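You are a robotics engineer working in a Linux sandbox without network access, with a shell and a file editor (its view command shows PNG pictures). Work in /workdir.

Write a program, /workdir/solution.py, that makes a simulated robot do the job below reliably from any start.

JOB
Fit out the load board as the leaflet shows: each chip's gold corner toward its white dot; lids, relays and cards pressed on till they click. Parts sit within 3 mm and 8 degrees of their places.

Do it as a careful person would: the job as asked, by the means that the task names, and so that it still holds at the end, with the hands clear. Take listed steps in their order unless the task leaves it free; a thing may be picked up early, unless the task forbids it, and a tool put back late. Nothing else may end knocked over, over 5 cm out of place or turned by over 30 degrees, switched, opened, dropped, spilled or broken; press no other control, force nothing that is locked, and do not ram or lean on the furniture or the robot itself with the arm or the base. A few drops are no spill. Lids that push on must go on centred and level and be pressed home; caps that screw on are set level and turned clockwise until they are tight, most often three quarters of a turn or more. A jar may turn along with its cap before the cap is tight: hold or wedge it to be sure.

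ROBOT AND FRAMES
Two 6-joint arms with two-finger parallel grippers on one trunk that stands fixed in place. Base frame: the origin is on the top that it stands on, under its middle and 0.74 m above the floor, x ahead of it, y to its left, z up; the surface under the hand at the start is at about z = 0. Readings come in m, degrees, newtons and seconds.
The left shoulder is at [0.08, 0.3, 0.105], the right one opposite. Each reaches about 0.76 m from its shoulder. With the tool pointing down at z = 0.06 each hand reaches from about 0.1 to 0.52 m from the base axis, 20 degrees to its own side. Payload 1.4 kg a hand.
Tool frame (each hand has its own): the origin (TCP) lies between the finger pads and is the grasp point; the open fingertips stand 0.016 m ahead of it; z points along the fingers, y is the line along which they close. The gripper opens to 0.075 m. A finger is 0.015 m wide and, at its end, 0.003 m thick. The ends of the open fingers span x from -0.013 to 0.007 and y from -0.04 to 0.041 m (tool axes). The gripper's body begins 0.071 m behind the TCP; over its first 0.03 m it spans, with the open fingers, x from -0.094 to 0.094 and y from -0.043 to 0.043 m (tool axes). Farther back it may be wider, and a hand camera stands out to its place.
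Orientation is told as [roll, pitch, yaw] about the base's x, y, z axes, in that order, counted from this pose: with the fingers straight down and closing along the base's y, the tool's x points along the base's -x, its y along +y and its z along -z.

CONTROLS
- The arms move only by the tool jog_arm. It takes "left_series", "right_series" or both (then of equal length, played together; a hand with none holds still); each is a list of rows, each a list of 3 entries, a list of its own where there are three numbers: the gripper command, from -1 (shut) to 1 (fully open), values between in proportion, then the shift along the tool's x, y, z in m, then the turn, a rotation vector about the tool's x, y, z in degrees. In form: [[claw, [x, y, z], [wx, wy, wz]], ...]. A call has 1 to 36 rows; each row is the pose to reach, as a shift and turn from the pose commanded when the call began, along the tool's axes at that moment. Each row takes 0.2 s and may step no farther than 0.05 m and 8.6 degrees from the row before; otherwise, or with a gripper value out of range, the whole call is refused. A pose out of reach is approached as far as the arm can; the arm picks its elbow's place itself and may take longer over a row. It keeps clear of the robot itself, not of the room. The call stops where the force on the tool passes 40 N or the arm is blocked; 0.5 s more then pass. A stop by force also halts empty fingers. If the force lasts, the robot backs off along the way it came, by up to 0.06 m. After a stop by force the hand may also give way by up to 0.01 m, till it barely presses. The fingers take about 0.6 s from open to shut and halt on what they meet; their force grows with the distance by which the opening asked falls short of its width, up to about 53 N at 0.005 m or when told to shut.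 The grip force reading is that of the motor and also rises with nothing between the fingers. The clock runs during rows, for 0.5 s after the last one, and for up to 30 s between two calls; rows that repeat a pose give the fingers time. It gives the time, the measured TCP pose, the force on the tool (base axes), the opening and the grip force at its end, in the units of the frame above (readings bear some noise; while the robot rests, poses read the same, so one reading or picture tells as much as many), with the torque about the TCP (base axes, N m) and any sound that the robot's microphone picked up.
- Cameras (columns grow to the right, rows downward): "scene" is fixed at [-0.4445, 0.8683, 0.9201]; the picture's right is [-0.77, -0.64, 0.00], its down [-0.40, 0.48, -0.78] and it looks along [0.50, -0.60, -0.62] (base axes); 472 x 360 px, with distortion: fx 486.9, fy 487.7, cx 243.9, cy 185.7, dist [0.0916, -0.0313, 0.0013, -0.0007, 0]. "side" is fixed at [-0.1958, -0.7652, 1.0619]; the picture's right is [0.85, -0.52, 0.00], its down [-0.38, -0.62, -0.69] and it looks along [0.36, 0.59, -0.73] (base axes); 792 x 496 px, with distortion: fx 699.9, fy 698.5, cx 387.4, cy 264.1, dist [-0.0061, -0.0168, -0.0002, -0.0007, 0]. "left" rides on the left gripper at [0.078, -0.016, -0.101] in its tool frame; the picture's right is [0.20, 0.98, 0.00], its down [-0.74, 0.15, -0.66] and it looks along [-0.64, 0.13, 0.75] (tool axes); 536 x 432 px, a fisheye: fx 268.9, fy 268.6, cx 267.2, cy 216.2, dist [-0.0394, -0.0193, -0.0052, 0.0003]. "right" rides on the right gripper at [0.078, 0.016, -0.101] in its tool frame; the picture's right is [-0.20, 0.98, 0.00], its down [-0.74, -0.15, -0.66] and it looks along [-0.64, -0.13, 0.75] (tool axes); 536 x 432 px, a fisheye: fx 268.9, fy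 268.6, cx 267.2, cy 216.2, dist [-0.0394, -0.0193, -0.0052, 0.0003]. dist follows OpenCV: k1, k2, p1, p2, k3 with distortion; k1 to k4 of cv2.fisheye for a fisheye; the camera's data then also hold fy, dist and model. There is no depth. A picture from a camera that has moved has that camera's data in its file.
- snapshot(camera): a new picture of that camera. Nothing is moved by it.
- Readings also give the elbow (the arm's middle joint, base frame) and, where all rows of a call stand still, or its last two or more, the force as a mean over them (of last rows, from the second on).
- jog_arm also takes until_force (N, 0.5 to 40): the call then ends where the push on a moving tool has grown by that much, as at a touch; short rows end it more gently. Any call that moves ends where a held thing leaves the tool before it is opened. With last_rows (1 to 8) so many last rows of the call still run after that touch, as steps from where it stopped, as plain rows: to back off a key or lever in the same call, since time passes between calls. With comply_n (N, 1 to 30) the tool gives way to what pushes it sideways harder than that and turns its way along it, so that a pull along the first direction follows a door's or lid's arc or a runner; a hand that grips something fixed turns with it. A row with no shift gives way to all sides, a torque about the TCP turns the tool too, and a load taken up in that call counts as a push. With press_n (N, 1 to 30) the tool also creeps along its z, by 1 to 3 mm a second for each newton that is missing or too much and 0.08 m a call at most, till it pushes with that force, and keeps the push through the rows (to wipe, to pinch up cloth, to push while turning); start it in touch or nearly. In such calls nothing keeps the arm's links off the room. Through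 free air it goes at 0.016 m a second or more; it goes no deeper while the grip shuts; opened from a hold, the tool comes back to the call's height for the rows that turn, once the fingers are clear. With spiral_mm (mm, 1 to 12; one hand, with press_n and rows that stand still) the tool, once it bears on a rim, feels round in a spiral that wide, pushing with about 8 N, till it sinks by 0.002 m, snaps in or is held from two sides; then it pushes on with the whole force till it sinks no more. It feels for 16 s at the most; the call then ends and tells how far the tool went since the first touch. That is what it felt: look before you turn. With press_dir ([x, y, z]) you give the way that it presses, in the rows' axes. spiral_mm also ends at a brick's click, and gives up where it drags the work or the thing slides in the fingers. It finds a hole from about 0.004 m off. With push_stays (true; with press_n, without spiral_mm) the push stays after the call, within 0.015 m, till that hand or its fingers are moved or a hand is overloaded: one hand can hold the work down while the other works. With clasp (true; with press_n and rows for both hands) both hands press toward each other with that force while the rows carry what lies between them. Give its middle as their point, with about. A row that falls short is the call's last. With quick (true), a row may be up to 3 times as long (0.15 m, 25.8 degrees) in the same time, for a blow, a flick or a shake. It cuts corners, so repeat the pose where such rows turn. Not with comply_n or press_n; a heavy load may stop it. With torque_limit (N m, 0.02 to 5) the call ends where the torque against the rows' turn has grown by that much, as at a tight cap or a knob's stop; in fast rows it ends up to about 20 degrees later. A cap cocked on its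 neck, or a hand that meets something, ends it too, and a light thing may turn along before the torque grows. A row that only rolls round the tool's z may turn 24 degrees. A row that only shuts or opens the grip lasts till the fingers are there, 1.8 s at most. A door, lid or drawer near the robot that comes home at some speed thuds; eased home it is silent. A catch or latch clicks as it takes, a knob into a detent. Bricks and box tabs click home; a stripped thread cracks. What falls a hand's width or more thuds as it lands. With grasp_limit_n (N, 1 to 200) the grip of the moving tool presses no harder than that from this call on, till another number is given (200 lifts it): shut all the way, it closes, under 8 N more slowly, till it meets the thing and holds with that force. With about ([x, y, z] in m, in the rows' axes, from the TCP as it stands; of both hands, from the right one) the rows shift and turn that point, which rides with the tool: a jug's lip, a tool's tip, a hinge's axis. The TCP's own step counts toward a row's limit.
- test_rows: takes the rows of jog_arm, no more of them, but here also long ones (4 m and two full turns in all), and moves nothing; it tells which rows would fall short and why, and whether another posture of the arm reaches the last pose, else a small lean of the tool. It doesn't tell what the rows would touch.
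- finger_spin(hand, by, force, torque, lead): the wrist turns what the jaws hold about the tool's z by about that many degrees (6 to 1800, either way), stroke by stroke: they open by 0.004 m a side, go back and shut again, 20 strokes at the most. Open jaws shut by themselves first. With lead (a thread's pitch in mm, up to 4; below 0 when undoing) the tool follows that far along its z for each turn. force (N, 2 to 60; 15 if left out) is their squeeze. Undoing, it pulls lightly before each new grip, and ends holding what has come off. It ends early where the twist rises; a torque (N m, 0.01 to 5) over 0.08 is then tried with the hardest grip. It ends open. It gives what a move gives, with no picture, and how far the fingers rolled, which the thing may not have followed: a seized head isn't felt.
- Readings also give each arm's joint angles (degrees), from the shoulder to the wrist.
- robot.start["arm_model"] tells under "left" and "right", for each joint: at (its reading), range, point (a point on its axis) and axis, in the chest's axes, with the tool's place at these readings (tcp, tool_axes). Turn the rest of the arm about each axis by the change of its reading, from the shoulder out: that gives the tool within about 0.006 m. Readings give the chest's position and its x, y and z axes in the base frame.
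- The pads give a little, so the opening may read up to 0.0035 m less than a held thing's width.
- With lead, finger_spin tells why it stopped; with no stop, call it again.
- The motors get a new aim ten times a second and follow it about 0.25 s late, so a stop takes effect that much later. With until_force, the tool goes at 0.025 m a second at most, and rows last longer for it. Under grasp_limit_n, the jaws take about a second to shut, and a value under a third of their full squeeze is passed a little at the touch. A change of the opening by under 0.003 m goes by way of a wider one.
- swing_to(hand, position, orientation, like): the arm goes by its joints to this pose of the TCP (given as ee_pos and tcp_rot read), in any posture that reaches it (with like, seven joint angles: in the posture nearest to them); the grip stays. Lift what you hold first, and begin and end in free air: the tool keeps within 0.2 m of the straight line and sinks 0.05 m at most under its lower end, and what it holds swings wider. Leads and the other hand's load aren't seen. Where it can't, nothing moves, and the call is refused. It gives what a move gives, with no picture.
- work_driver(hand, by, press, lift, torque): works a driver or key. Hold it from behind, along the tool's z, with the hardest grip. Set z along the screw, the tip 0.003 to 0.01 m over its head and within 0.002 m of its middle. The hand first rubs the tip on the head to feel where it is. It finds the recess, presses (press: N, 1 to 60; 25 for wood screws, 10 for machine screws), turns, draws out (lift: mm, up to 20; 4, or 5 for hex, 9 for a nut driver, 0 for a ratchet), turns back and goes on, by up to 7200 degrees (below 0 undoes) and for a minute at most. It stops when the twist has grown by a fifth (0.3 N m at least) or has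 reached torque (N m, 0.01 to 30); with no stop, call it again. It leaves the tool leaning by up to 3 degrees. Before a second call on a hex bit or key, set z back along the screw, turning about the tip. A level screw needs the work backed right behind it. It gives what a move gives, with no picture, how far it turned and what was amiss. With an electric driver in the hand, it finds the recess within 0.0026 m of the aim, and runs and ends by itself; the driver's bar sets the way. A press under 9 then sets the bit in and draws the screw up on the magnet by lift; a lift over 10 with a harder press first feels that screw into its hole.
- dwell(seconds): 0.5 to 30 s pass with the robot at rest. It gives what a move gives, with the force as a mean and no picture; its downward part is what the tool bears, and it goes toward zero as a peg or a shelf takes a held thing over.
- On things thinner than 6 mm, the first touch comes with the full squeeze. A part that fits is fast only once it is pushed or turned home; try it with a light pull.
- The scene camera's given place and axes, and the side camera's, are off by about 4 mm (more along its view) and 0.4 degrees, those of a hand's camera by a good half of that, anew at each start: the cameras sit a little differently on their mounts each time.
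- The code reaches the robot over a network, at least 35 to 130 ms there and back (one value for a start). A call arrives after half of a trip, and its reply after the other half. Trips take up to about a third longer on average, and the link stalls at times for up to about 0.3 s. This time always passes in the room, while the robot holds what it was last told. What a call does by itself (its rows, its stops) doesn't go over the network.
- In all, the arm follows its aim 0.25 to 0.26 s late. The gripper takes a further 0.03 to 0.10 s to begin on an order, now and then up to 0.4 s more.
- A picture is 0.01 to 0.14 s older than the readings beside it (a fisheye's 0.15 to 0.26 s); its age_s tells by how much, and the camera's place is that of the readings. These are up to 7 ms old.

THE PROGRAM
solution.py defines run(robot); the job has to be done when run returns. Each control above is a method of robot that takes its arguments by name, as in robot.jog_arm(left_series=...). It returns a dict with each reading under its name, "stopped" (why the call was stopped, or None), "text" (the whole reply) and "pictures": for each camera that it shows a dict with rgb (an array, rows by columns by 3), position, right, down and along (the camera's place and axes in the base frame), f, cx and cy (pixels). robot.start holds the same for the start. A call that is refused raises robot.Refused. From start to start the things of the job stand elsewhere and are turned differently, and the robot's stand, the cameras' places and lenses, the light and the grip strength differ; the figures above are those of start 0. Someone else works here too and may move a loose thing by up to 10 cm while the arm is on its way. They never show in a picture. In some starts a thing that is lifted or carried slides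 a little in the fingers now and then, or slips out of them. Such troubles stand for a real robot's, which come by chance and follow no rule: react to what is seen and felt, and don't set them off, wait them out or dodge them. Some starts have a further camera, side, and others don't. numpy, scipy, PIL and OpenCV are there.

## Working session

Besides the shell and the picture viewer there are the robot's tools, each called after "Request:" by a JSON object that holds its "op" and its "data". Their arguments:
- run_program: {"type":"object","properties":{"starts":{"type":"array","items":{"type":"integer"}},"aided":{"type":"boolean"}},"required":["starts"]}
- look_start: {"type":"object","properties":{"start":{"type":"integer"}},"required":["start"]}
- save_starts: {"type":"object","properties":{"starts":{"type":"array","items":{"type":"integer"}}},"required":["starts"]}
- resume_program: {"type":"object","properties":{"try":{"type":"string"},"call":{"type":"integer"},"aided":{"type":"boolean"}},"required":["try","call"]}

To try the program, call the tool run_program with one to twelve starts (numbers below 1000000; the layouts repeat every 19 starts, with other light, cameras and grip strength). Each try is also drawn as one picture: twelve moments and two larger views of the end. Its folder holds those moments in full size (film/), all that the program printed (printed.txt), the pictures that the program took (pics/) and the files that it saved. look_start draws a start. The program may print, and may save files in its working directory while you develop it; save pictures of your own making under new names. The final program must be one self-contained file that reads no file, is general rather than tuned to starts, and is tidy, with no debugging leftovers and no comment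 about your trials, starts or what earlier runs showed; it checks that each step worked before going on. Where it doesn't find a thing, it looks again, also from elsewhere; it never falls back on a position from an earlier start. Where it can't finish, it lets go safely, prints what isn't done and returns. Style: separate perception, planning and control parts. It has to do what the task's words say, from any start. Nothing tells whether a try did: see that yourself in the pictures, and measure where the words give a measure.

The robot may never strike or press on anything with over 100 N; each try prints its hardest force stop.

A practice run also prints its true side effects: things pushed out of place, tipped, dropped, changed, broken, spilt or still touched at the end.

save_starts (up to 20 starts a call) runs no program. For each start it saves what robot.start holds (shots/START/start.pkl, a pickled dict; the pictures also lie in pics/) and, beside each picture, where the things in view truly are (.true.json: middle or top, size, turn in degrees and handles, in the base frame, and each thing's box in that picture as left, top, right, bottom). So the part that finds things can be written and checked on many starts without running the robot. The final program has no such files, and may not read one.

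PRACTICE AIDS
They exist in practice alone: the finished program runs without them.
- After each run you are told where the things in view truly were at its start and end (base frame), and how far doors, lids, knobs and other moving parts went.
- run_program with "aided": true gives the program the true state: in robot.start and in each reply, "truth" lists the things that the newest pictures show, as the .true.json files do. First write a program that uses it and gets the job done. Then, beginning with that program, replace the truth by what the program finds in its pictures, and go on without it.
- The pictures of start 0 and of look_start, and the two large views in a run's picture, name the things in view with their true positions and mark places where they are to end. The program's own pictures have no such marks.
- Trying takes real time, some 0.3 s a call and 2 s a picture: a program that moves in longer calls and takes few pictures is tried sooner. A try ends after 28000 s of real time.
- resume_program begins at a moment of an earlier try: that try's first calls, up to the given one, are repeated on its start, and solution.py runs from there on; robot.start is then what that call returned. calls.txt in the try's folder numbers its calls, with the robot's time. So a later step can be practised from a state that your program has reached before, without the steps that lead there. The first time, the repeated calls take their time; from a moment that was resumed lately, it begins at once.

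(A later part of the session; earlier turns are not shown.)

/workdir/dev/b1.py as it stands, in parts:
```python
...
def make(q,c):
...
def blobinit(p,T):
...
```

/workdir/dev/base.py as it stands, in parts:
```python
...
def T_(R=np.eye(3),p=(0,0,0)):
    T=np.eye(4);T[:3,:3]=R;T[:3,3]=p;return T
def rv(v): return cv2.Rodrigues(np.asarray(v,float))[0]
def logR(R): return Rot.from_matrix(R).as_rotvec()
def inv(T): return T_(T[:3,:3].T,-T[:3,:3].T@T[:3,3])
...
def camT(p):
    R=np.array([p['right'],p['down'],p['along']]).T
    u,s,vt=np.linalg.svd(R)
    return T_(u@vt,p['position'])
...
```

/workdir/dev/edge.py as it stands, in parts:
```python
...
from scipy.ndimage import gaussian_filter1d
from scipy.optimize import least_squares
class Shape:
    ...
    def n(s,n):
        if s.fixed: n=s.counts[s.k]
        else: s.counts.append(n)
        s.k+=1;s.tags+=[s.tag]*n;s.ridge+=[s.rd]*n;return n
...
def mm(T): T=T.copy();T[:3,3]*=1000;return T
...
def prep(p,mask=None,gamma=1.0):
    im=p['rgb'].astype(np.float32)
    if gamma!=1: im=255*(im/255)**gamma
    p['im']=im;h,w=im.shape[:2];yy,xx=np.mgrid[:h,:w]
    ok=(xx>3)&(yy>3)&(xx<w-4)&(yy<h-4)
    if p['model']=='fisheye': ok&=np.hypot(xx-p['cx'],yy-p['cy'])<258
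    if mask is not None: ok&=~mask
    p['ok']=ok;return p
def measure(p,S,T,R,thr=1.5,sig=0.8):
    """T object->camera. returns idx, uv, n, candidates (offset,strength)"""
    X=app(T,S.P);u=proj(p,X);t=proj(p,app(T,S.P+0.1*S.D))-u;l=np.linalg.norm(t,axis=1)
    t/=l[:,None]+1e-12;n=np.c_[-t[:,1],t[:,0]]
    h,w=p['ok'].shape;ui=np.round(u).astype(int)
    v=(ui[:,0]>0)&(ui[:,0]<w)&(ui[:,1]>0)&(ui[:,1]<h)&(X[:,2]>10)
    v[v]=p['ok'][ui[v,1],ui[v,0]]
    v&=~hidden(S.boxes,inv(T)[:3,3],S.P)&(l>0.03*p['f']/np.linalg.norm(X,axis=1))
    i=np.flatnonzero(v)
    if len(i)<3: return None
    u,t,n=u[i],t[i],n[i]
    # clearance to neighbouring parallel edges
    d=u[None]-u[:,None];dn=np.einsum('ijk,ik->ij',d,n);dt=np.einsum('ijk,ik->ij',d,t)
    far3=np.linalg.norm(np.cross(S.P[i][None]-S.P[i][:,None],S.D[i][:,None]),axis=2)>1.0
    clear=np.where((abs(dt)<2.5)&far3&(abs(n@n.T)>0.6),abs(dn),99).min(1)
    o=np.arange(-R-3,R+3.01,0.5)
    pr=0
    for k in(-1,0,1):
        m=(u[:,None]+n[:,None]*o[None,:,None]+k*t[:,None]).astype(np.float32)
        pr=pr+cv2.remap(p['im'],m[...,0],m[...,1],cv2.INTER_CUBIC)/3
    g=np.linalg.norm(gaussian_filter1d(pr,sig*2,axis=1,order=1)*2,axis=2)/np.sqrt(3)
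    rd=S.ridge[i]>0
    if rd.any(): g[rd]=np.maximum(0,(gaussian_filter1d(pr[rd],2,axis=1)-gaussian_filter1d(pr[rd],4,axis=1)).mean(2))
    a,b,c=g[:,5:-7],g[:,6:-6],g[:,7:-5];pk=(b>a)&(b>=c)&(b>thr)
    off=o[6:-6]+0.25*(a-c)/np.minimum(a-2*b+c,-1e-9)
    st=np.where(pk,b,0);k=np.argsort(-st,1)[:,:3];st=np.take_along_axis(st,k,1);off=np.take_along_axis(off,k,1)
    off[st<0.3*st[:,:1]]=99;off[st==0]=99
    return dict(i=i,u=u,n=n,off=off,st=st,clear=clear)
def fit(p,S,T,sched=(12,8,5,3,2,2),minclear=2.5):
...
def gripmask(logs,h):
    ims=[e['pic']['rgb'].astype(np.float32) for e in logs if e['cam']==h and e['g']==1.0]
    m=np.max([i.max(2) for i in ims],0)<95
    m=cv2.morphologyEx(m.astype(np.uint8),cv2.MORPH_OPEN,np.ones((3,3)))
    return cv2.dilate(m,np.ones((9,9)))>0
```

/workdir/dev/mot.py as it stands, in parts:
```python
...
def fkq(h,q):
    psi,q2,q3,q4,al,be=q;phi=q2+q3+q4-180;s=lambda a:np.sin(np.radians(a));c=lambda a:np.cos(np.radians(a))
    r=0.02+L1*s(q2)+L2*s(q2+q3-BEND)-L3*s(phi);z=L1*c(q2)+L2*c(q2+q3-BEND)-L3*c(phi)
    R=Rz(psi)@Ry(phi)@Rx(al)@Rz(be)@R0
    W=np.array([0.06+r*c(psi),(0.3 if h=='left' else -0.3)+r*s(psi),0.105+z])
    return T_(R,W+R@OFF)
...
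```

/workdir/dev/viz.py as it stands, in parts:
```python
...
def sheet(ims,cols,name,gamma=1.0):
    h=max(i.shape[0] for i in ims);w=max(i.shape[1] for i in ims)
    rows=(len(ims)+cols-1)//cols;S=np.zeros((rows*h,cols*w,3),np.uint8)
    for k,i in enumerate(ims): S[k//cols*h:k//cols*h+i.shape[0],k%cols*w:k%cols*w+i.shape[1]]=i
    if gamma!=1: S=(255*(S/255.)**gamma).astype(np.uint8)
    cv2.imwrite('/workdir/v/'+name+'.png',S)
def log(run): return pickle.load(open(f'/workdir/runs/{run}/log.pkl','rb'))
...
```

Request:
{"op": "run_program", "data": {"starts": [0,1,7,11,13,18], "aided": true}}

```text
start 0: the program ran to its end; ended at 138 s after 184 calls; force stops 0; side effects: none; picture: runs/005_start0/film.png
truly, at the start (base frame, m): contact block middle [0.338, 0.319, 0.009], turned 77.0 degrees; chip nest middle [0.203, 0.335, 0.007], turned 176.0 degrees; set-up chip middle [0.297, -0.158, 0.025], turned -90.0 degrees; heat sink middle [0.4, 0.066, 0.014], turned -156.0 degrees; contact block middle [0.415, 0.371, 0.009], turned -126.0 degrees; chip nest middle [0.301, 0.426, 0.007], turned -47.0 degrees; set-up chip middle [0.297, -0.206, 0.025], turned 0.0 degrees; heat sink middle [0.48, -0.26, 0.014], turned 57.0 degrees; socket lid middle [0.533, 0.397, 0.005], turned 100.0 degrees; socket lid middle [0.421, 0.16, 0.005], turned 45.0 degrees; orange relay middle [0.397, 0.003, 0.015], turned 2.0 degrees; white relay middle [0.444, -0.178, 0.015], turned 2.0 degrees; orange relay middle [0.137, -0.187, 0.015], turned -104.0 degrees; orange relay middle [0.566, -0.146, 0.015], turned -38.0 degrees; red plug-in card middle [0.153, -0.292, 0.004], turned 37.0 degrees; yellow plug-in card middle [0.176, 0.098, 0.004], turned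 -149.0 degrees
truly, at the end (base frame, m): contact block middle [0.338, 0.319, 0.009], turned 77.0 degrees; chip nest middle [0.203, 0.335, 0.007], turned 176.0 degrees; set-up chip middle [0.297, -0.158, 0.025], turned -90.0 degrees; heat sink middle [0.4, 0.066, 0.014], turned -156.0 degrees; contact block middle [0.415, 0.371, 0.009], turned -126.0 degrees; chip nest middle [0.301, 0.426, 0.007], turned -47.0 degrees; set-up chip middle [0.297, -0.206, 0.025], turned 0.0 degrees; heat sink middle [0.48, -0.26, 0.014], turned 57.0 degrees; socket lid middle [0.533, 0.397, 0.005], turned 100.0 degrees; socket lid middle [0.421, 0.16, 0.005], turned 45.0 degrees; orange relay middle [0.397, 0.003, 0.015], turned 2.0 degrees; white relay middle [0.444, -0.178, 0.015], turned 2.0 degrees; orange relay middle [0.137, -0.187, 0.015], turned -104.0 degrees; orange relay middle [0.566, -0.146, 0.015], turned -38.0 degrees; red plug-in card middle [0.153, -0.292, 0.004], turned 37.0 degrees; yellow plug-in card middle [0.176, 0.098, 0.004], turned -149.0 degrees
T0 1797867582.409355
T1 238.13546442985535 68

start 1: the program ran to its end; ended at 135 s after 184 calls; force stops 0; side effects: none; picture: runs/005_start1/film.png
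truly, at the start (base frame, m): contact block middle [0.285, 0.311, 0.009], turned 99.0 degrees; chip nest middle [0.142, 0.125, 0.007], turned -151.0 degrees; set-up chip middle [0.297, -0.258, 0.025], turned -90.0 degrees; heat sink middle [0.392, -0.121, 0.014], turned -3.0 degrees; contact block middle [0.187, 0.321, 0.009], turned 45.0 degrees; chip nest middle [0.39, 0.371, 0.007], turned 82.0 degrees; set-up chip middle [0.297, -0.306, 0.025], turned 0.0 degrees; heat sink middle [0.161, -0.345, 0.014], turned 141.0 degrees; socket lid middle [0.412, 0.022, 0.005], turned -71.0 degrees; socket lid middle [0.305, 0.207, 0.005], turned 162.0 degrees; orange relay middle [0.538, -0.315, 0.015], turned 60.0 degrees; white relay middle [0.181, -0.27, 0.015], turned -87.0 degrees; orange relay middle [0.089, -0.112, 0.015], turned -18.0 degrees; orange relay middle [0.262, -0.403, 0.015], turned 134.0 degrees; red plug-in card middle [0.352, -0.412, 0.004], turned -17.0 degrees; yellow plug-in card middle [0.149, -0.114, 0.004], turned 75.0 degrees
truly, at the end (base frame, m): contact block middle [0.285, 0.311, 0.009], turned 99.0 degrees; chip nest middle [0.142, 0.125, 0.007], turned -151.0 degrees; set-up chip middle [0.297, -0.258, 0.025], turned -90.0 degrees; heat sink middle [0.392, -0.121, 0.014], turned -3.0 degrees; contact block middle [0.187, 0.321, 0.009], turned 45.0 degrees; chip nest middle [0.39, 0.371, 0.007], turned 82.0 degrees; set-up chip middle [0.297, -0.306, 0.025], turned 0.0 degrees; heat sink middle [0.161, -0.345, 0.014], turned 141.0 degrees; socket lid middle [0.412, 0.022, 0.005], turned -71.0 degrees; socket lid middle [0.305, 0.207, 0.005], turned 162.0 degrees; orange relay middle [0.538, -0.315, 0.015], turned 60.0 degrees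; white relay middle [0.181, -0.27, 0.015], turned -87.0 degrees; orange relay middle [0.089, -0.112, 0.015], turned -18.0 degrees; orange relay middle [0.262, -0.403, 0.015], turned 134.0 degrees; red plug-in card middle [0.352, -0.412, 0.004], turned -17.0 degrees; yellow plug-in card middle [0.149, -0.114, 0.004], turned 75.0 degrees
T0 1797867582.4392748
T1 249.88116216659546 68

start 7: the program ran to its end; ended at 144 s after 184 calls; force stops 0; side effects: none; picture: runs/005_start7/film.png
truly, at the start (base frame, m): contact block middle [0.444, 0.154, 0.009], turned 101.0 degrees; chip nest middle [0.259, 0.327, 0.007], turned -64.0 degrees; set-up chip middle [0.301, -0.143, 0.025], turned -91.0 degrees; heat sink middle [0.459, -0.188, 0.014], turned -79.0 degrees; contact block middle [0.334, 0.444, 0.009], turned -28.0 degrees; chip nest middle [0.173, 0.332, 0.007], turned 100.0 degrees; set-up chip middle [0.301, -0.191, 0.025], turned -1.0 degrees; heat sink middle [0.348, -0.105, 0.018], turned 13.0 degrees; socket lid middle [0.38, 0.363, 0.005], turned 141.0 degrees; socket lid middle [0.496, 0.336, 0.005], turned -73.0 degrees; orange relay middle [0.181, -0.073, 0.015], turned -60.0 degrees; white relay middle [0.138, -0.123, 0.015], turned -116.0 degrees; orange relay middle [0.431, 0.011, 0.015], turned -96.0 degrees; orange relay middle [0.347, -0.289, 0.015], turned 119.0 degrees; red plug-in card middle [0.113, 0.006, 0.004], turned 0.0 degrees; yellow plug-in card middle [0.414, -0.057, 0.011], turned -90.0 degrees
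truly, at the end (base frame, m): contact block middle [0.444, 0.154, 0.009], turned 101.0 degrees; chip nest middle [0.259, 0.327, 0.007], turned -64.0 degrees; set-up chip middle [0.301, -0.143, 0.025], turned -91.0 degrees; heat sink middle [0.459, -0.188, 0.014], turned -79.0 degrees; contact block middle [0.334, 0.444, 0.009], turned -28.0 degrees; chip nest middle [0.173, 0.332, 0.007], turned 100.0 degrees; set-up chip middle [0.301, -0.191, 0.025], turned -1.0 degrees; heat sink middle [0.348, -0.105, 0.018], turned 13.0 degrees; socket lid middle [0.38, 0.363, 0.005], turned 141.0 degrees; socket lid middle [0.496, 0.336, 0.005], turned -73.0 degrees; orange relay middle [0.181, -0.073, 0.015], turned -60.0 degrees; white relay middle [0.138, -0.123, 0.015], turned -116.0 degrees; orange relay middle [0.431, 0.011, 0.015], turned -96.0 degrees; orange relay middle [0.347, -0.289, 0.015], turned 119.0 degrees; red plug-in card middle [0.113, 0.006, 0.004], turned 0.0 degrees; yellow plug-in card middle [0.414, -0.057, 0.011], turned -90.0 degrees
T0 1797867608.080548
T1 245.52924871444702 68

start 11: the program ran to its end; ended at 134 s after 184 calls; force stops 0; side effects: none; picture: runs/005_start11/film.png
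truly, at the start (base frame, m): contact block middle [0.094, 0.113, 0.009], turned 125.0 degrees; chip nest middle [0.237, 0.229, 0.007], turned 49.0 degrees; set-up chip middle [0.297, -0.258, 0.025], turned -90.0 degrees; heat sink middle [0.45, 0.048, 0.014], turned -96.0 degrees; contact block middle [0.45, 0.179, 0.009], turned -120.0 degrees; chip nest middle [0.337, 0.212, 0.007], turned 85.0 degrees; set-up chip middle [0.297, -0.306, 0.025], turned 0.0 degrees; heat sink middle [0.185, -0.365, 0.014], turned 157.0 degrees; socket lid middle [0.306, 0.362, 0.005], turned 161.0 degrees; socket lid middle [0.586, 0.313, 0.005], turned -107.0 degrees; orange relay middle [0.178, 0.034, 0.015], turned -18.0 degrees; white relay middle [0.036, -0.149, 0.015], turned -167.0 degrees; orange relay middle [0.443, -0.165, 0.015], turned -54.0 degrees; orange relay middle [0.554, -0.291, 0.015], turned 62.0 degrees; red plug-in card middle [0.131, -0.18, 0.004], turned 8.0 degrees; yellow plug-in card middle [0.416, -0.074, 0.004], turned -172.0 degrees
truly, at the end (base frame, m): contact block middle [0.094, 0.113, 0.009], turned 125.0 degrees; chip nest middle [0.237, 0.229, 0.007], turned 49.0 degrees; set-up chip middle [0.297, -0.258, 0.025], turned -90.0 degrees; heat sink middle [0.45, 0.048, 0.014], turned -96.0 degrees; contact block middle [0.45, 0.179, 0.009], turned -120.0 degrees; chip nest middle [0.337, 0.212, 0.007], turned 85.0 degrees; set-up chip middle [0.297, -0.306, 0.025], turned 0.0 degrees; heat sink middle [0.185, -0.365, 0.014], turned 157.0 degrees; socket lid middle [0.306, 0.362, 0.005], turned 161.0 degrees; socket lid middle [0.586, 0.313, 0.005], turned -107.0 degrees; orange relay middle [0.178, 0.034, 0.015], turned -18.0 degrees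; white relay middle [0.036, -0.149, 0.015], turned -167.0 degrees; orange relay middle [0.443, -0.165, 0.015], turned -54.0 degrees; orange relay middle [0.554, -0.291, 0.015], turned 62.0 degrees; red plug-in card middle [0.131, -0.18, 0.004], turned 8.0 degrees; yellow plug-in card middle [0.416, -0.074, 0.004], turned -172.0 degrees
T0 1797867608.1714473
T1 236.62630152702332 68

start 13: the program ran to its end; ended at 144 s after 184 calls; force stops 0; side effects: none; picture: runs/005_start13/film.png
truly, at the start (base frame, m): contact block middle [0.422, -0.011, 0.009], turned 119.0 degrees; chip nest middle [0.495, 0.229, 0.007], turned 139.0 degrees; set-up chip middle [0.297, -0.308, 0.025], turned -90.0 degrees; heat sink middle [0.427, -0.116, 0.014], turned -152.0 degrees; contact block middle [0.159, 0.101, 0.009], turned 148.0 degrees; chip nest middle [0.308, 0.131, 0.007], turned 114.0 degrees; set-up chip middle [0.297, -0.356, 0.025], turned 0.0 degrees; heat sink middle [0.403, -0.487, 0.014], turned -164.0 degrees; socket lid middle [0.375, 0.348, 0.005], turned -55.0 degrees; socket lid middle [0.136, -0.128, 0.005], turned -111.0 degrees; orange relay middle [0.399, -0.197, 0.015], turned 1.0 degrees; white relay middle [0.107, -0.382, 0.015], turned 56.0 degrees; orange relay middle [0.438, -0.178, 0.015], turned 80.0 degrees; orange relay middle [0.132, -0.247, 0.015], turned 72.0 degrees; red plug-in card middle [0.467, -0.374, 0.004], turned -167.0 degrees; yellow plug-in card middle [0.293, -0.474, 0.004], turned 71.0 degrees
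truly, at the end (base frame, m): contact block middle [0.422, -0.011, 0.009], turned 119.0 degrees; chip nest middle [0.495, 0.229, 0.007], turned 139.0 degrees; set-up chip middle [0.297, -0.308, 0.025], turned -90.0 degrees; heat sink middle [0.427, -0.116, 0.014], turned -152.0 degrees; contact block middle [0.159, 0.101, 0.009], turned 148.0 degrees; chip nest middle [0.308, 0.131, 0.007], turned 114.0 degrees; set-up chip middle [0.297, -0.356, 0.025], turned 0.0 degrees; heat sink middle [0.403, -0.487, 0.014], turned -164.0 degrees; socket lid middle [0.375, 0.348, 0.005], turned -55.0 degrees; socket lid middle [0.136, -0.128, 0.005], turned -111.0 degrees; orange relay middle [0.399, -0.197, 0.015], turned 1.0 degrees; white relay middle [0.107, -0.382, 0.015], turned 56.0 degrees; orange relay middle [0.438, -0.178, 0.015], turned 80.0 degrees; orange relay middle [0.132, -0.247, 0.015], turned 72.0 degrees; red plug-in card middle [0.467, -0.374, 0.004], turned -167.0 degrees; yellow plug-in card middle [0.293, -0.474, 0.004], turned 71.0 degrees
T0 1797867584.2345824
T1 247.90453362464905 68

start 18: the program ran to its end; ended at 137 s after 184 calls; force stops 0; side effects: none; picture: runs/005_start18/film.png
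truly, at the start (base frame, m): contact block middle [0.375, 0.221, 0.009], turned -13.0 degrees; chip nest middle [0.275, 0.196, 0.007], turned -158.0 degrees; set-up chip middle [0.297, -0.258, 0.025], turned -90.0 degrees; heat sink middle [0.438, -0.062, 0.014], turned 131.0 degrees; contact block middle [0.136, 0.037, 0.009], turned 72.0 degrees; chip nest middle [0.169, 0.275, 0.007], turned 113.0 degrees; set-up chip middle [0.297, -0.306, 0.025], turned 0.0 degrees; heat sink middle [0.2, -0.388, 0.014], turned -98.0 degrees; socket lid middle [0.356, 0.326, 0.005], turned 169.0 degrees; socket lid middle [0.418, 0.137, 0.005], turned -141.0 degrees; orange relay middle [0.113, -0.088, 0.015], turned -141.0 degrees; white relay middle [0.179, -0.182, 0.015], turned 25.0 degrees; orange relay middle [0.389, -0.025, 0.015], turned 67.0 degrees; orange relay middle [0.528, -0.304, 0.015], turned -50.0 degrees; red plug-in card middle [0.49, -0.381, 0.004], turned 162.0 degrees; yellow plug-in card middle [0.282, -0.382, 0.012], turned 62.0 degrees
truly, at the end (base frame, m): contact block middle [0.375, 0.221, 0.009], turned -13.0 degrees; chip nest middle [0.275, 0.196, 0.007], turned -158.0 degrees; set-up chip middle [0.297, -0.258, 0.025], turned -90.0 degrees; heat sink middle [0.438, -0.062, 0.014], turned 131.0 degrees; contact block middle [0.136, 0.037, 0.009], turned 72.0 degrees; chip nest middle [0.169, 0.275, 0.007], turned 113.0 degrees; set-up chip middle [0.297, -0.306, 0.025], turned 0.0 degrees; heat sink middle [0.2, -0.388, 0.014], turned -98.0 degrees; socket lid middle [0.356, 0.326, 0.005], turned 169.0 degrees; socket lid middle [0.418, 0.137, 0.005], turned -141.0 degrees; orange relay middle [0.113, -0.088, 0.015], turned -141.0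 degrees; white relay middle [0.179, -0.182, 0.015], turned 25.0 degrees; orange relay middle [0.389, -0.025, 0.015], turned 67.0 degrees; orange relay middle [0.528, -0.304, 0.015], turned -50.0 degrees; red plug-in card middle [0.49, -0.381, 0.004], turned 162.0 degrees; yellow plug-in card middle [0.282, -0.382, 0.012], turned 62.0 degrees
T0 1797867583.6507049
T1 238.24499607086182 68
```

```bash
cd /workdir; cat runs/005*/printed.txt
```

```text
T0 1797867582.409355
T1 238.13546442985535 68
T0 1797867582.4392748
T1 249.88116216659546 68
T0 1797867608.1714473
T1 236.62630152702332 68
T0 1797867584.2345824
T1 247.90453362464905 68
T0 1797867583.6507049
T1 238.24499607086182 68
T0 1797867608.080548
T1 245.52924871444702 68
```

```bash
cd /workdir/dev; python3 - <<'EOF'
s=open('edge.py').read()
a=s.index("    d=u[None]-u[:,None]");b=s.index("    o=np.arange(-R-3")
s=s[:a]+'''    pa=cKDTree(u).query_pairs(6,output_type='ndarray');pa=np.vstack([pa,pa[:,::-1]]);a,b=pa.T;d=u[b]-u[a]
    k=(abs((d*t[a]).sum(1))<2.5)&(abs((n[a]*n[b]).sum(1))>0.6)&(np.linalg.norm(np.cross(S.P[i[b]]-S.P[i[a]],S.D[i[a]]),axis=1)>1)
    clear=np.full(len(i),99.);np.minimum.at(clear,a[k],abs((d*n[a]).sum(1))[k])
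'''+s[b:]
s=s.replace("from scipy.optimize","from scipy.spatial import cKDTree\nfrom scipy.optimize",1)
open('edge.py','w').write(s)
EOF
cat > b2.py <<'EOF'
from b1 import *
import sys
cv2.setNumThreads(1)
par=pickle.load(open('b1.pkl','rb'))[0]
for k in par: par[k]*=0.998
par['fb']=-13
S=make(par,None)
for s in sys.argv[1:]:
    L=log('005_start'+s);mk={h:gripmask(L,h) for h in('left','right')};out=[]
    by=[t for t in L[0]['truth'] if 'set-up' in t['name']][0]['centre'][1]*1000+227
    last={}
    for e in L:
        p=prep(e['pic'],mk[e['h']]);C=mm(camT(p))
        ok=0
        if e['h'] in last:
            T,M=fit(p,S,inv(C)@last[e['h']],(10,6,4,3,2));ok=(abs(M['r'])<.6).mean()
        if ok<0.8:
            T,M=fit(p,S,blobinit(p,inv(C)@T_(p=[288,by,14])),(6,4,3,2));ok=(abs(M['r'])<.6).mean()
        if ok>0.8: last[e['h']]=C@T
        out.append(dict(h=e['h'],r=e['r'],C=C,T=T,H=M['H'],ok=ok,n=len(M['r']),cmd=e['cmd']));del p['im']
    print(s,np.round([o['ok'] for o in out],1))
    pickle.dump(out,open(f'cal{s}.pkl','wb'))
EOF
export OMP_NUM_THREADS=1 OPENBLAS_NUM_THREADS=1; time (python3 b2.py 0 1 7 & python3 b2.py 11 13 18; wait)
python3 -c "
from b1 import *
for o in pickle.load(open('cal0.pkl','rb'))[:34]:
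    B=o['C']@o['T'];print(o['h'][0],np.array(o['r'][o['h']+'_joint angles']),B[:3,3],np.degrees(logR(B[:3,:3])),round(o['ok'],2))
"
```

```text
Traceback (most recent call last):
  File "/workdir/dev/b2.py", line 16, in <module>
    T,M=fit(p,S,inv(C)@last[e['h']],(10,6,4,3,2));ok=(abs(M['r'])<.6).mean()
                                                          ~^^^^^
TypeError: 'NoneType' object is not subscriptable
Traceback (most recent call last):
  File "/workdir/dev/b2.py", line 16, in <module>
    T,M=fit(p,S,inv(C)@last[e['h']],(10,6,4,3,2));ok=(abs(M['r'])<.6).mean()
                                                          ~^^^^^
TypeError: 'NoneType' object is not subscriptable

real	0m15.166s
user	0m26.849s
sys	0m1.075s
Traceback (most recent call last):
  File "<string>", line 3, in <module>
    for o in pickle.load(open('cal0.pkl','rb'))[:34]:
                         ~~~~^^^^^^^^^^^^^^^^^
FileNotFoundError: [Errno 2] No such file or directory: 'cal0.pkl'
```

```bash
cd /workdir/dev; python3 -c "
from viz import *
L=log('005_start0')
sheet([cv2.resize(e['pic']['rgb'][::-1,::-1,::-1],None,fx=.5,fy=.5) for e in L[:36]],6,'a')
"
```

```text
(no output)
```

View /workdir/v/a.png

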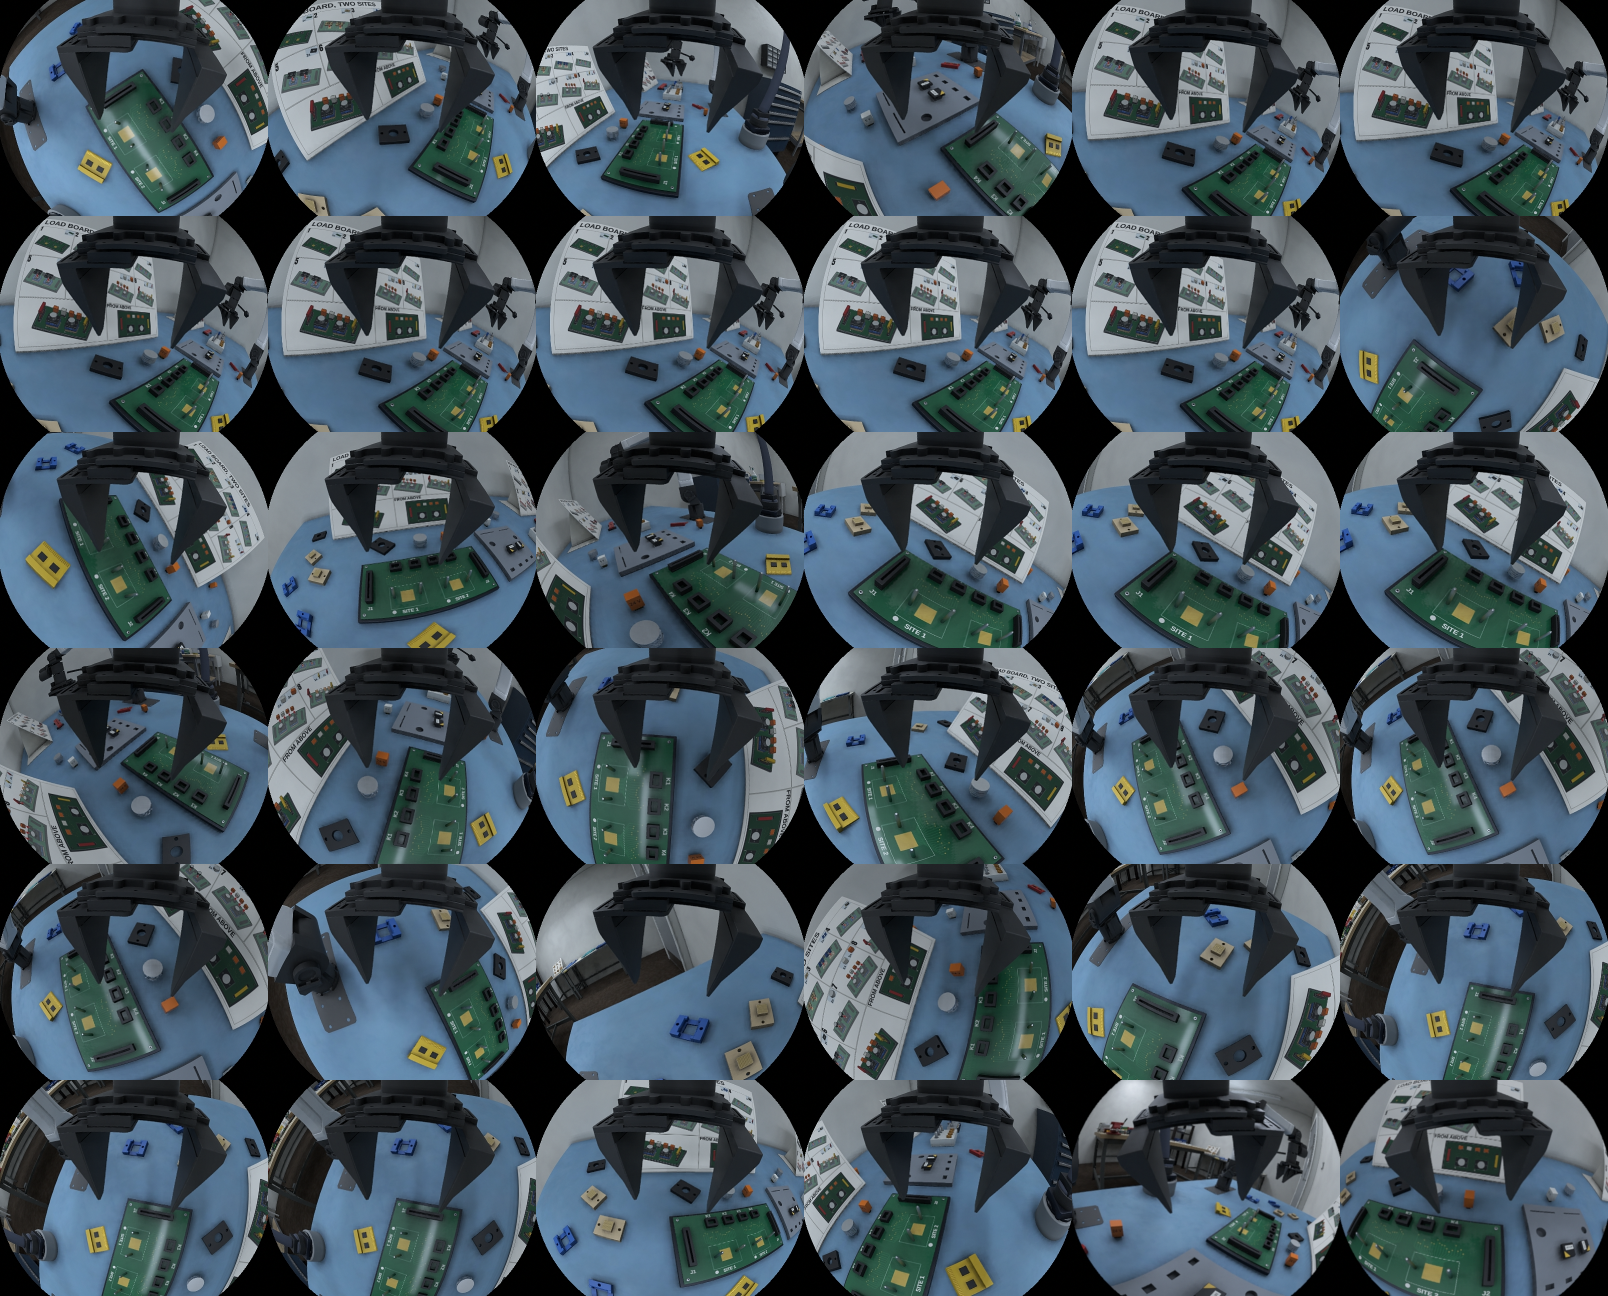

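```bash
cd /workdir/dev; sed -i "s/ok=(abs(M\['r'\])<.6).mean()/ok=(abs(M['r'])<.6).mean() if M else 0/; s/H=M\['H'\],ok=ok,n=len(M\['r'\])/H=M and M['H'],ok=ok,n=M and len(M['r'])/" b2.py
export OMP_NUM_THREADS=1 OPENBLAS_NUM_THREADS=1; time (python3 b2.py 0 1 7 >/dev/null & python3 b2.py 11 13 18 > /dev/null; wait)
python3 -c "
from b1 import *
np.set_printoptions(precision=2,suppress=True,linewidth=160,floatmode='fixed')
for o in pickle.load(open('cal0.pkl','rb'))[:34]:
    B=o['C']@o['T'];print(o['h'][0],np.array(o['r'][o['h']+'_joint angles']).round().astype(int),B[:3,3],np.degrees(logR(B[:3,:3])),round(o['ok'],2))
"
```

```text
l [16 16  0 99 78 64 63] [294.30  76.85   9.26] [2.14 0.26 3.88] 0.93
l [ 15  11   0  92  69  80 -45] [303.11  67.99  12.70] [ 0.56 -1.54  4.97] 0.86
l [ 15 -22   0 118  74  61 -72] [295.67  82.08  14.38] [0.80 0.14 4.41] 0.83
l [ 53  40   0  55  78  85 -77] [275.98  63.86  11.85] [-1.61 -2.00  5.10] 0.73
l [  7   2   0 105  56  59 -37] [296.97  69.38  16.94] [0.24 0.37 4.39] 0.83
l [  7   2   0 105  56  59 -37] [296.72  69.39  16.87] [0.23 0.36 4.37] 0.84
l [  7   2   0 106  56  59 -36] [296.62  69.02  17.02] [0.26 0.34 4.26] 0.83
l [  7   2   0 105  56  59 -36] [296.72  69.00  17.22] [0.23 0.35 4.32] 0.82
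l [  7   1   0 107  56  59 -36] [296.82  69.11  16.93] [0.24 0.36 4.26] 0.84
l [  7   1   0 106  56  59 -36] [295.74  68.48  16.75] [0.28 0.39 4.05] 0.84
l [  7   1   0 106  56  59 -36] [297.07  70.02  16.56] [0.25 0.33 4.38] 0.83
l [-21 -30   0 145  47  65 100] [307.40  86.62  17.15] [ 0.15 -0.01  4.49] 0.92
l [ 42 -25   0 139  29  86  90] [290.94  67.32  24.20] [-3.16  0.06  4.37] 0.78
l [ 48  -1   0 103  69 103  32] [297.13  64.39  19.24] [-2.20 -2.35  4.74] 0.76
l [ 40   8   0 105  47  67 -82] [282.99  68.61  17.32] [-0.71 -0.19  4.76] 0.67
l [ 30 -21   0 132  36  93  48] [300.31  66.80  25.37] [-2.73 -1.31  4.94] 0.89
l [ 30 -21   0 133  36  93  48] [299.53  66.40  24.91] [-2.79 -1.23  4.89] 0.9
l [ 30 -21   0 133  36  93  48] [300.13  66.79  25.74] [-2.73 -1.35  4.83] 0.89
l [  38    8    0   97   57   85 -101] [288.76  62.88  15.75] [-1.65 -1.69  4.87] 0.75
l [ 42  32   0  66  84  86 -42] [286.99  65.48  12.96] [ 0.19 -2.28  4.60] 0.84
l [ 10   0   0 121  46  68  98] [301.95  73.63  16.39] [-0.01 -0.24  4.66] 0.88
l [ 46  13   0  96  68 109 102] [298.13  63.01  16.65] [-2.37 -3.40  4.64] 0.93
l [29 36  0 65 85 74 89] [291.53  67.38  12.53] [ 0.73 -1.42  4.53] 0.79
l [29 36  0 65 84 74 89] [291.76  67.14  12.68] [ 0.68 -1.47  4.61] 0.78
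l [29 36  0 66 84 74 89] [291.19  67.41  12.84] [ 0.81 -1.50  4.55] 0.79
l [ -6 -22   0 135  75  69  48] [302.13  90.37   6.34] [2.13 0.29 4.32] 0.75
l [-13   8   0  97  80 118  51] [285.94  70.14  12.67] [0.41 1.28 0.46] 0
l [ 55  28   0  78  70 121 -25] [289.79  57.90   9.99] [-3.38 -3.73  4.29] 0.91
l [  2  -2   0 118  57  83 105] [311.06  77.28  13.64] [ 0.63 -1.95  5.00] 0.87
l [  2  -2   0 111  82  66 101] [300.03  85.08   7.24] [1.91 0.14 4.21] 0.86
l [  1  -2   0 110  82  66 101] [300.53  85.17   7.48] [1.92 0.23 4.22] 0.86
l [  2  -2   0 111  81  66 101] [299.38  84.08   7.23] [1.95 0.22 4.04] 0.86
l [17  4  0 99 72 87  2] [306.40  70.02  12.56] [ 0.58 -2.16  4.83] 0.88
l [ 66   1   0 107  57  94 -20] [280.00  68.95  18.21] [-2.49 -1.08  4.93] 0.71
real	1m42.956s
user	3m4.703s
sys	0m1.592s
```

```bash
cd /workdir/dev; cat > b3.py <<'EOF'
from b1 import *
from mot import fkq,ik
np.set_printoptions(precision=2,suppress=True,linewidth=170,floatmode='fixed')
def Q(o):
    q=np.array(o['r'][o['h']+'_joint angles'])[[0,1,3,4,5,6]]
    if o['h']=='left': return np.array([-q[0],q[1],q[2],q[3],q[4]-90,q[5]])
    return np.array([q[0],q[1],q[2],q[3],90-q[4],-q[5]])
s_=lambda a:np.sin(np.radians(a));c_=lambda a:np.cos(np.radians(a))
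def twists(h,q):
    T=mm(fkq(h,q));out=[]
    for i in range(6):
        d=np.zeros(6);d[i]=1e-3;D=mm(fkq(h,q+d))@inv(T);out.append(np.r_[D[:3,3],logR(D[:3,:3])]/1e-3)
    return np.array(out)
def feats(o):
    q=Q(o);phi=q[1]+q[2]+q[3]-180
    t4=-s_(phi)*c_(q[4]);t5=s_(q[4])*c_(phi)
    t3=s_(q[1]+q[2]-13.76)+0.3*t4;t2=s_(q[1])+0.6*t3
    return q,np.array([t2,t3,t4,t5])
MODELS={}
def run(name,nj,dq,verbose=False):
  res=[]
  for s in (0,1,7,11,13,18):
    O=[o for o in pickle.load(open(f'cal{s}.pkl','rb')) if o['ok']>0.7 and o['n']>200]
    B0=O[0]['C']@O[0]['T'];B0=T_(p=[B0[0,3],B0[1,3],14])
    for o in O:
        o['q'],o['f']=feats(o);o['Fi']=inv(mm(fkq(o['h'],o['q'])))@o['C']
        o['W']=np.linalg.cholesky(np.linalg.inv(np.linalg.inv(o['H'])*0.6**2+np.diag([.3**2]*3+[np.radians(.08)**2]*3))).T
    n=nj+6
    def f(x,raw=False):
        B=B0@T_(rv(np.radians([0,0,x[3]])),x[:3]);r=[]
        for o in O:
            y=x[4:4+n] if o['h']=='left' else x[4+n:]
            C=mm(fkq(o['h'],o['q']+dq(o,y[6:])))@o['Fi']@T_(rv(np.radians(y[3:6])),y[:3])
            D=inv(o['T'])@inv(C)@B;e=np.r_[D[:3,3],logR(D[:3,:3])]
            r.append(np.r_[e[:3],np.degrees(e[3:])] if raw else o['W']@e)
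        if raw: return np.array(r)
        pr=np.r_[[1/3]*3,[1/.5]*3,[1/10]*nj]
        return np.r_[np.concatenate(r),x[4:]*np.r_[pr,pr]]
    x=least_squares(f,np.zeros(4+2*n),loss='soft_l1',max_nfev=12).x;r=f(x,True);res.append(r)
    if verbose:
        print(s,(B0[:3,3]+x[:3]),x[3].round(2),r.std(0));print('  L',x[4:4+n]);print('  R',x[4+n:])
    for o,e in zip(O,r): o['e']=e
    MODELS[name,s]=(O,x)
  print(name,np.vstack(res).std(0))
if __name__=='__main__':
  run('offs',6,lambda o,y:y,True)
  run('offs+grav',10,lambda o,y:y[:6]+np.r_[0,y[6:10]*o['f'],0],True)
  run('offs+gain',12,lambda o,y:y[:6]+y[6:]*(o['q']-[0,10,100,65,0,0])/57.3,True)
EOF
time python3 b3.py
```

```text
0 [280.68  79.72   8.38] 0.53 [0.89 0.69 0.81 0.20 0.21 0.15]
  L [ 1.39 -0.23 -1.07 -0.20 -0.27 -0.09  0.87 -0.16  2.27  0.42 -1.24 -5.20]
  R [ 0.39 -0.17 -1.59  0.01  0.20  0.12  1.77  0.58  0.64 -0.10 -2.48 -1.10]
1 [288.38 -22.53  14.27] -0.27 [1.18 1.14 1.20 0.30 0.35 0.14]
  L [ 0.31 -0.77 -1.25  0.03 -0.21  0.57 -0.78 -0.93  1.10 -0.90  1.69 -1.05]
  R [ 0.16 -0.52 -0.81  0.25 -0.17 -0.29  0.69 -0.18 -0.18  0.24 -1.14 -0.37]
7 [278.71  75.02  15.16] -0.98 [0.81 1.03 0.75 0.25 0.16 0.14]
  L [ 0.23 -0.07 -3.17  0.05 -0.13 -0.19 -1.43 -0.00  0.29  1.78  1.62 -2.57]
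  R [-0.70  1.99 -5.06 -0.31  0.18  0.06 -0.24  1.05 -0.24  3.97 -1.57  0.22]
11 [294.03 -17.69  15.36] 0.41 [1.46 1.26 2.21 0.27 0.40 0.19]
  L [-0.59  0.90 -0.05 -0.26  0.24 -0.08 -0.61 -2.14  2.45 -2.69  2.09  1.59]
  R [ 1.96  0.32  0.30 -0.53  1.00 -1.95  1.93  0.65 -0.88 -2.20 -1.37 -1.71]
13 [287.16 -79.58  13.95] -1.21 [0.87 0.79 0.61 0.18 0.25 0.17]
  L [-0.56 -1.01 -5.41 -0.03 -0.10  0.09 -1.38  0.45 -0.13 -0.93  2.01  1.63]
  R [ 1.21 -1.28 -2.26 -0.10  0.52 -0.63 -1.30  0.31  0.67  1.08  0.07  0.08]
18 [285.61 -34.55  14.76] -1.5 [1.18 0.95 0.58 0.16 0.24 0.19]
  L [-1.47  1.08  4.06  0.13  0.21 -0.08 -0.27 -0.10  0.91 -0.68 -1.77  3.22]
  R [ 1.21  0.26  0.91 -0.02  0.61 -0.89 -1.40  0.25  0.42  2.91 -2.45 -0.64]
offs [1.09 1.06 1.18 0.23 0.31 0.17]
0 [291.62  76.64  13.34] 0.78 [1.49 2.09 1.22 0.43 0.38 0.21]
  L [ 1.34  0.11  0.17 -0.01 -0.65  1.02  1.32  1.60 -0.41  1.24 -1.10 -4.19 -0.78 -0.05  0.17  1.08]
  R [ 0.37  0.08 -0.25  0.53  0.54 -0.36  0.23  1.28 -0.65  0.68 -2.24 -0.14 -0.52 -0.35  1.08 -0.08]
1 [290.34 -23.77  13.90] -0.28 [0.75 0.74 0.60 0.26 0.28 0.11]
  L [ 0.31 -1.71 -1.51 -0.04 -0.23  0.47 -0.84 -1.45 -0.01 -1.26  1.64 -1.11  0.73  0.88  0.80 -0.91]
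  R [ 0.13 -1.26 -1.74  0.06 -0.10 -0.40  0.43 -0.33 -0.63  0.03 -1.21 -0.24  0.51  0.32  0.75  0.16]
7 [285.23  63.74  13.08] -2.02 [1.53 2.14 1.79 0.34 0.28 0.13]
  L [ 0.64 -0.53 -0.34  0.43 -0.44  0.27 -2.54  2.62 -0.89  1.16  1.66 -1.87 -0.90 -0.75  0.73  0.25]
  R [-0.59  0.41 -1.45 -0.15  0.07  0.39 -1.75 -1.28  0.75  3.61 -1.62  0.94  0.70  0.73  0.77 -1.04]
11 [298.72 -23.15  14.16] 0.21 [1.24 1.65 1.51 0.24 0.20 0.17]
  L [-0.36  0.94 -0.63 -0.25  0.26 -0.05 -0.58 -1.21  0.95 -2.78  1.96  1.41  0.70 -0.11  0.53  0.06]
  R [ 1.89  1.48  2.54 -0.14  1.06 -1.61  0.81  0.14 -0.74 -1.66 -1.61 -0.54 -0.52  0.07 -1.15 -0.66]
13 [285.65 -81.33  15.40] -1.34 [0.87 0.63 0.74 0.16 0.24 0.17]
  L [-0.42 -0.01 -5.78  0.05 -0.07  0.10 -1.76  0.62 -2.58 -0.68  2.15  1.84 -0.11  2.06 -0.53  0.36]
  R [ 2.86 -2.44 -0.38 -0.12  0.05 -0.04 -1.26 -0.77  0.14  1.86 -0.02  0.66  0.75  0.33  0.85  0.07]
18 [297.28 -33.36  13.52] -1.82 [1.44 2.70 1.15 0.43 0.35 0.28]
  L [-0.78  0.98  1.60 -0.09 -0.20 -0.43  1.02  1.97 -0.30 -0.92 -1.74  1.66 -0.51 -0.14 -0.02  0.35]
  R [ 0.71  0.78  0.46 -0.00  0.79 -0.89 -2.40  2.40 -0.68  2.49 -2.73 -0.13 -0.58 -0.38  0.75  0.63]
offs+grav [1.35 1.86 1.29 0.33 0.36 0.19]
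0 [283.50  81.02  15.83] 0.69 [0.73 0.65 0.63 0.20 0.28 0.14]
  L [ 1.40 -1.00 -0.48 -0.29 -0.12 -0.09  1.21 -0.13  0.25  2.35 -1.35 -5.58 -0.25  0.65  0.01 -0.71 -0.07  0.04]
  R [ 0.27  0.85 -2.58  0.14  0.17  0.16  2.14  1.19 -1.59  1.42 -2.52 -0.84 -0.61 -0.34 -0.10 -0.69  0.40  0.03]
1 [293.84 -26.42  18.32] -0.5 [0.53 0.63 0.63 0.18 0.24 0.13]
  L [-0.59 -1.58 -2.25 -0.05  0.06  0.08 -1.11  0.26 -1.36  0.05  1.75 -1.76 -0.31  0.07 -0.02 -0.84 -0.62 -0.02]
  R [ 0.99  0.17 -4.54  0.00 -0.21 -0.30  0.11  0.52 -1.18  0.58 -1.19  0.28 -0.41  0.18 -0.02 -0.90  0.27  0.14]
7 [285.47  63.24  13.11] -1.99 [1.38 1.90 1.30 0.46 0.40 0.18]
  L [ 0.54 -0.36 -0.43  0.51 -0.47  0.42 -2.78  1.56 -1.49  1.03  1.51 -1.78 -0.61 -1.72 -0.09 -0.16  0.09  0.01]
  R [-0.55  0.38 -1.27 -0.12  0.17  0.25 -2.18 -0.89  1.61  3.49 -1.57  1.04  0.36  0.18 -0.87 -1.13 -0.90  0.14]
11 [289.16 -14.75  14.95] 0.15 [1.84 1.48 0.76 0.36 0.34 0.28]
  L [-0.42 -0.03  0.09 -0.40  0.32 -0.07  0.19 -2.51  2.46 -1.87  1.27  1.22  0.78  1.47 -0.57 -0.97 -1.09 -0.03]
  R [ 1.02 -0.32  0.21 -0.65  0.42 -0.45  2.64  0.44 -1.24 -1.74 -1.79 -1.54  0.56  0.23  0.24 -0.06 -0.08 -0.15]
13 [288.19 -76.71  14.74] -0.76 [0.83 0.81 0.66 0.19 0.21 0.18]
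  L [-0.65 -1.53 -4.05  0.05 -0.14  0.07 -0.96 -0.34  0.27 -0.75  2.11  1.75  0.10  0.54 -0.14 -0.75 -0.08  0.03]
  R [ 0.59 -2.00 -1.10 -0.07  0.73 -0.79 -0.74  0.70 -0.24  1.48  0.03 -0.10 -0.27 -0.33 -0.14 -0.54  0.19  0.01]
18 [298.48 -33.15  13.45] -1.72 [1.80 2.27 1.03 0.46 0.39 0.32]
  L [-0.66  0.76  1.20 -0.14 -0.13 -0.51  0.41  1.82 -0.71 -0.95 -1.74  1.57 -0.93 -0.56 -0.03  0.21  0.20 -0.07]
  R [ 0.67  0.85  0.06 -0.13  0.88 -0.87 -1.81  2.08 -1.07  2.32 -2.71 -0.06 -0.93 -1.24  0.03  0.11  0.57 -0.12]
offs+gain [1.36 1.50 0.89 0.35 0.47 0.22]
real	2m53.752s
user	3m11.648s
sys	0m0.190s
```

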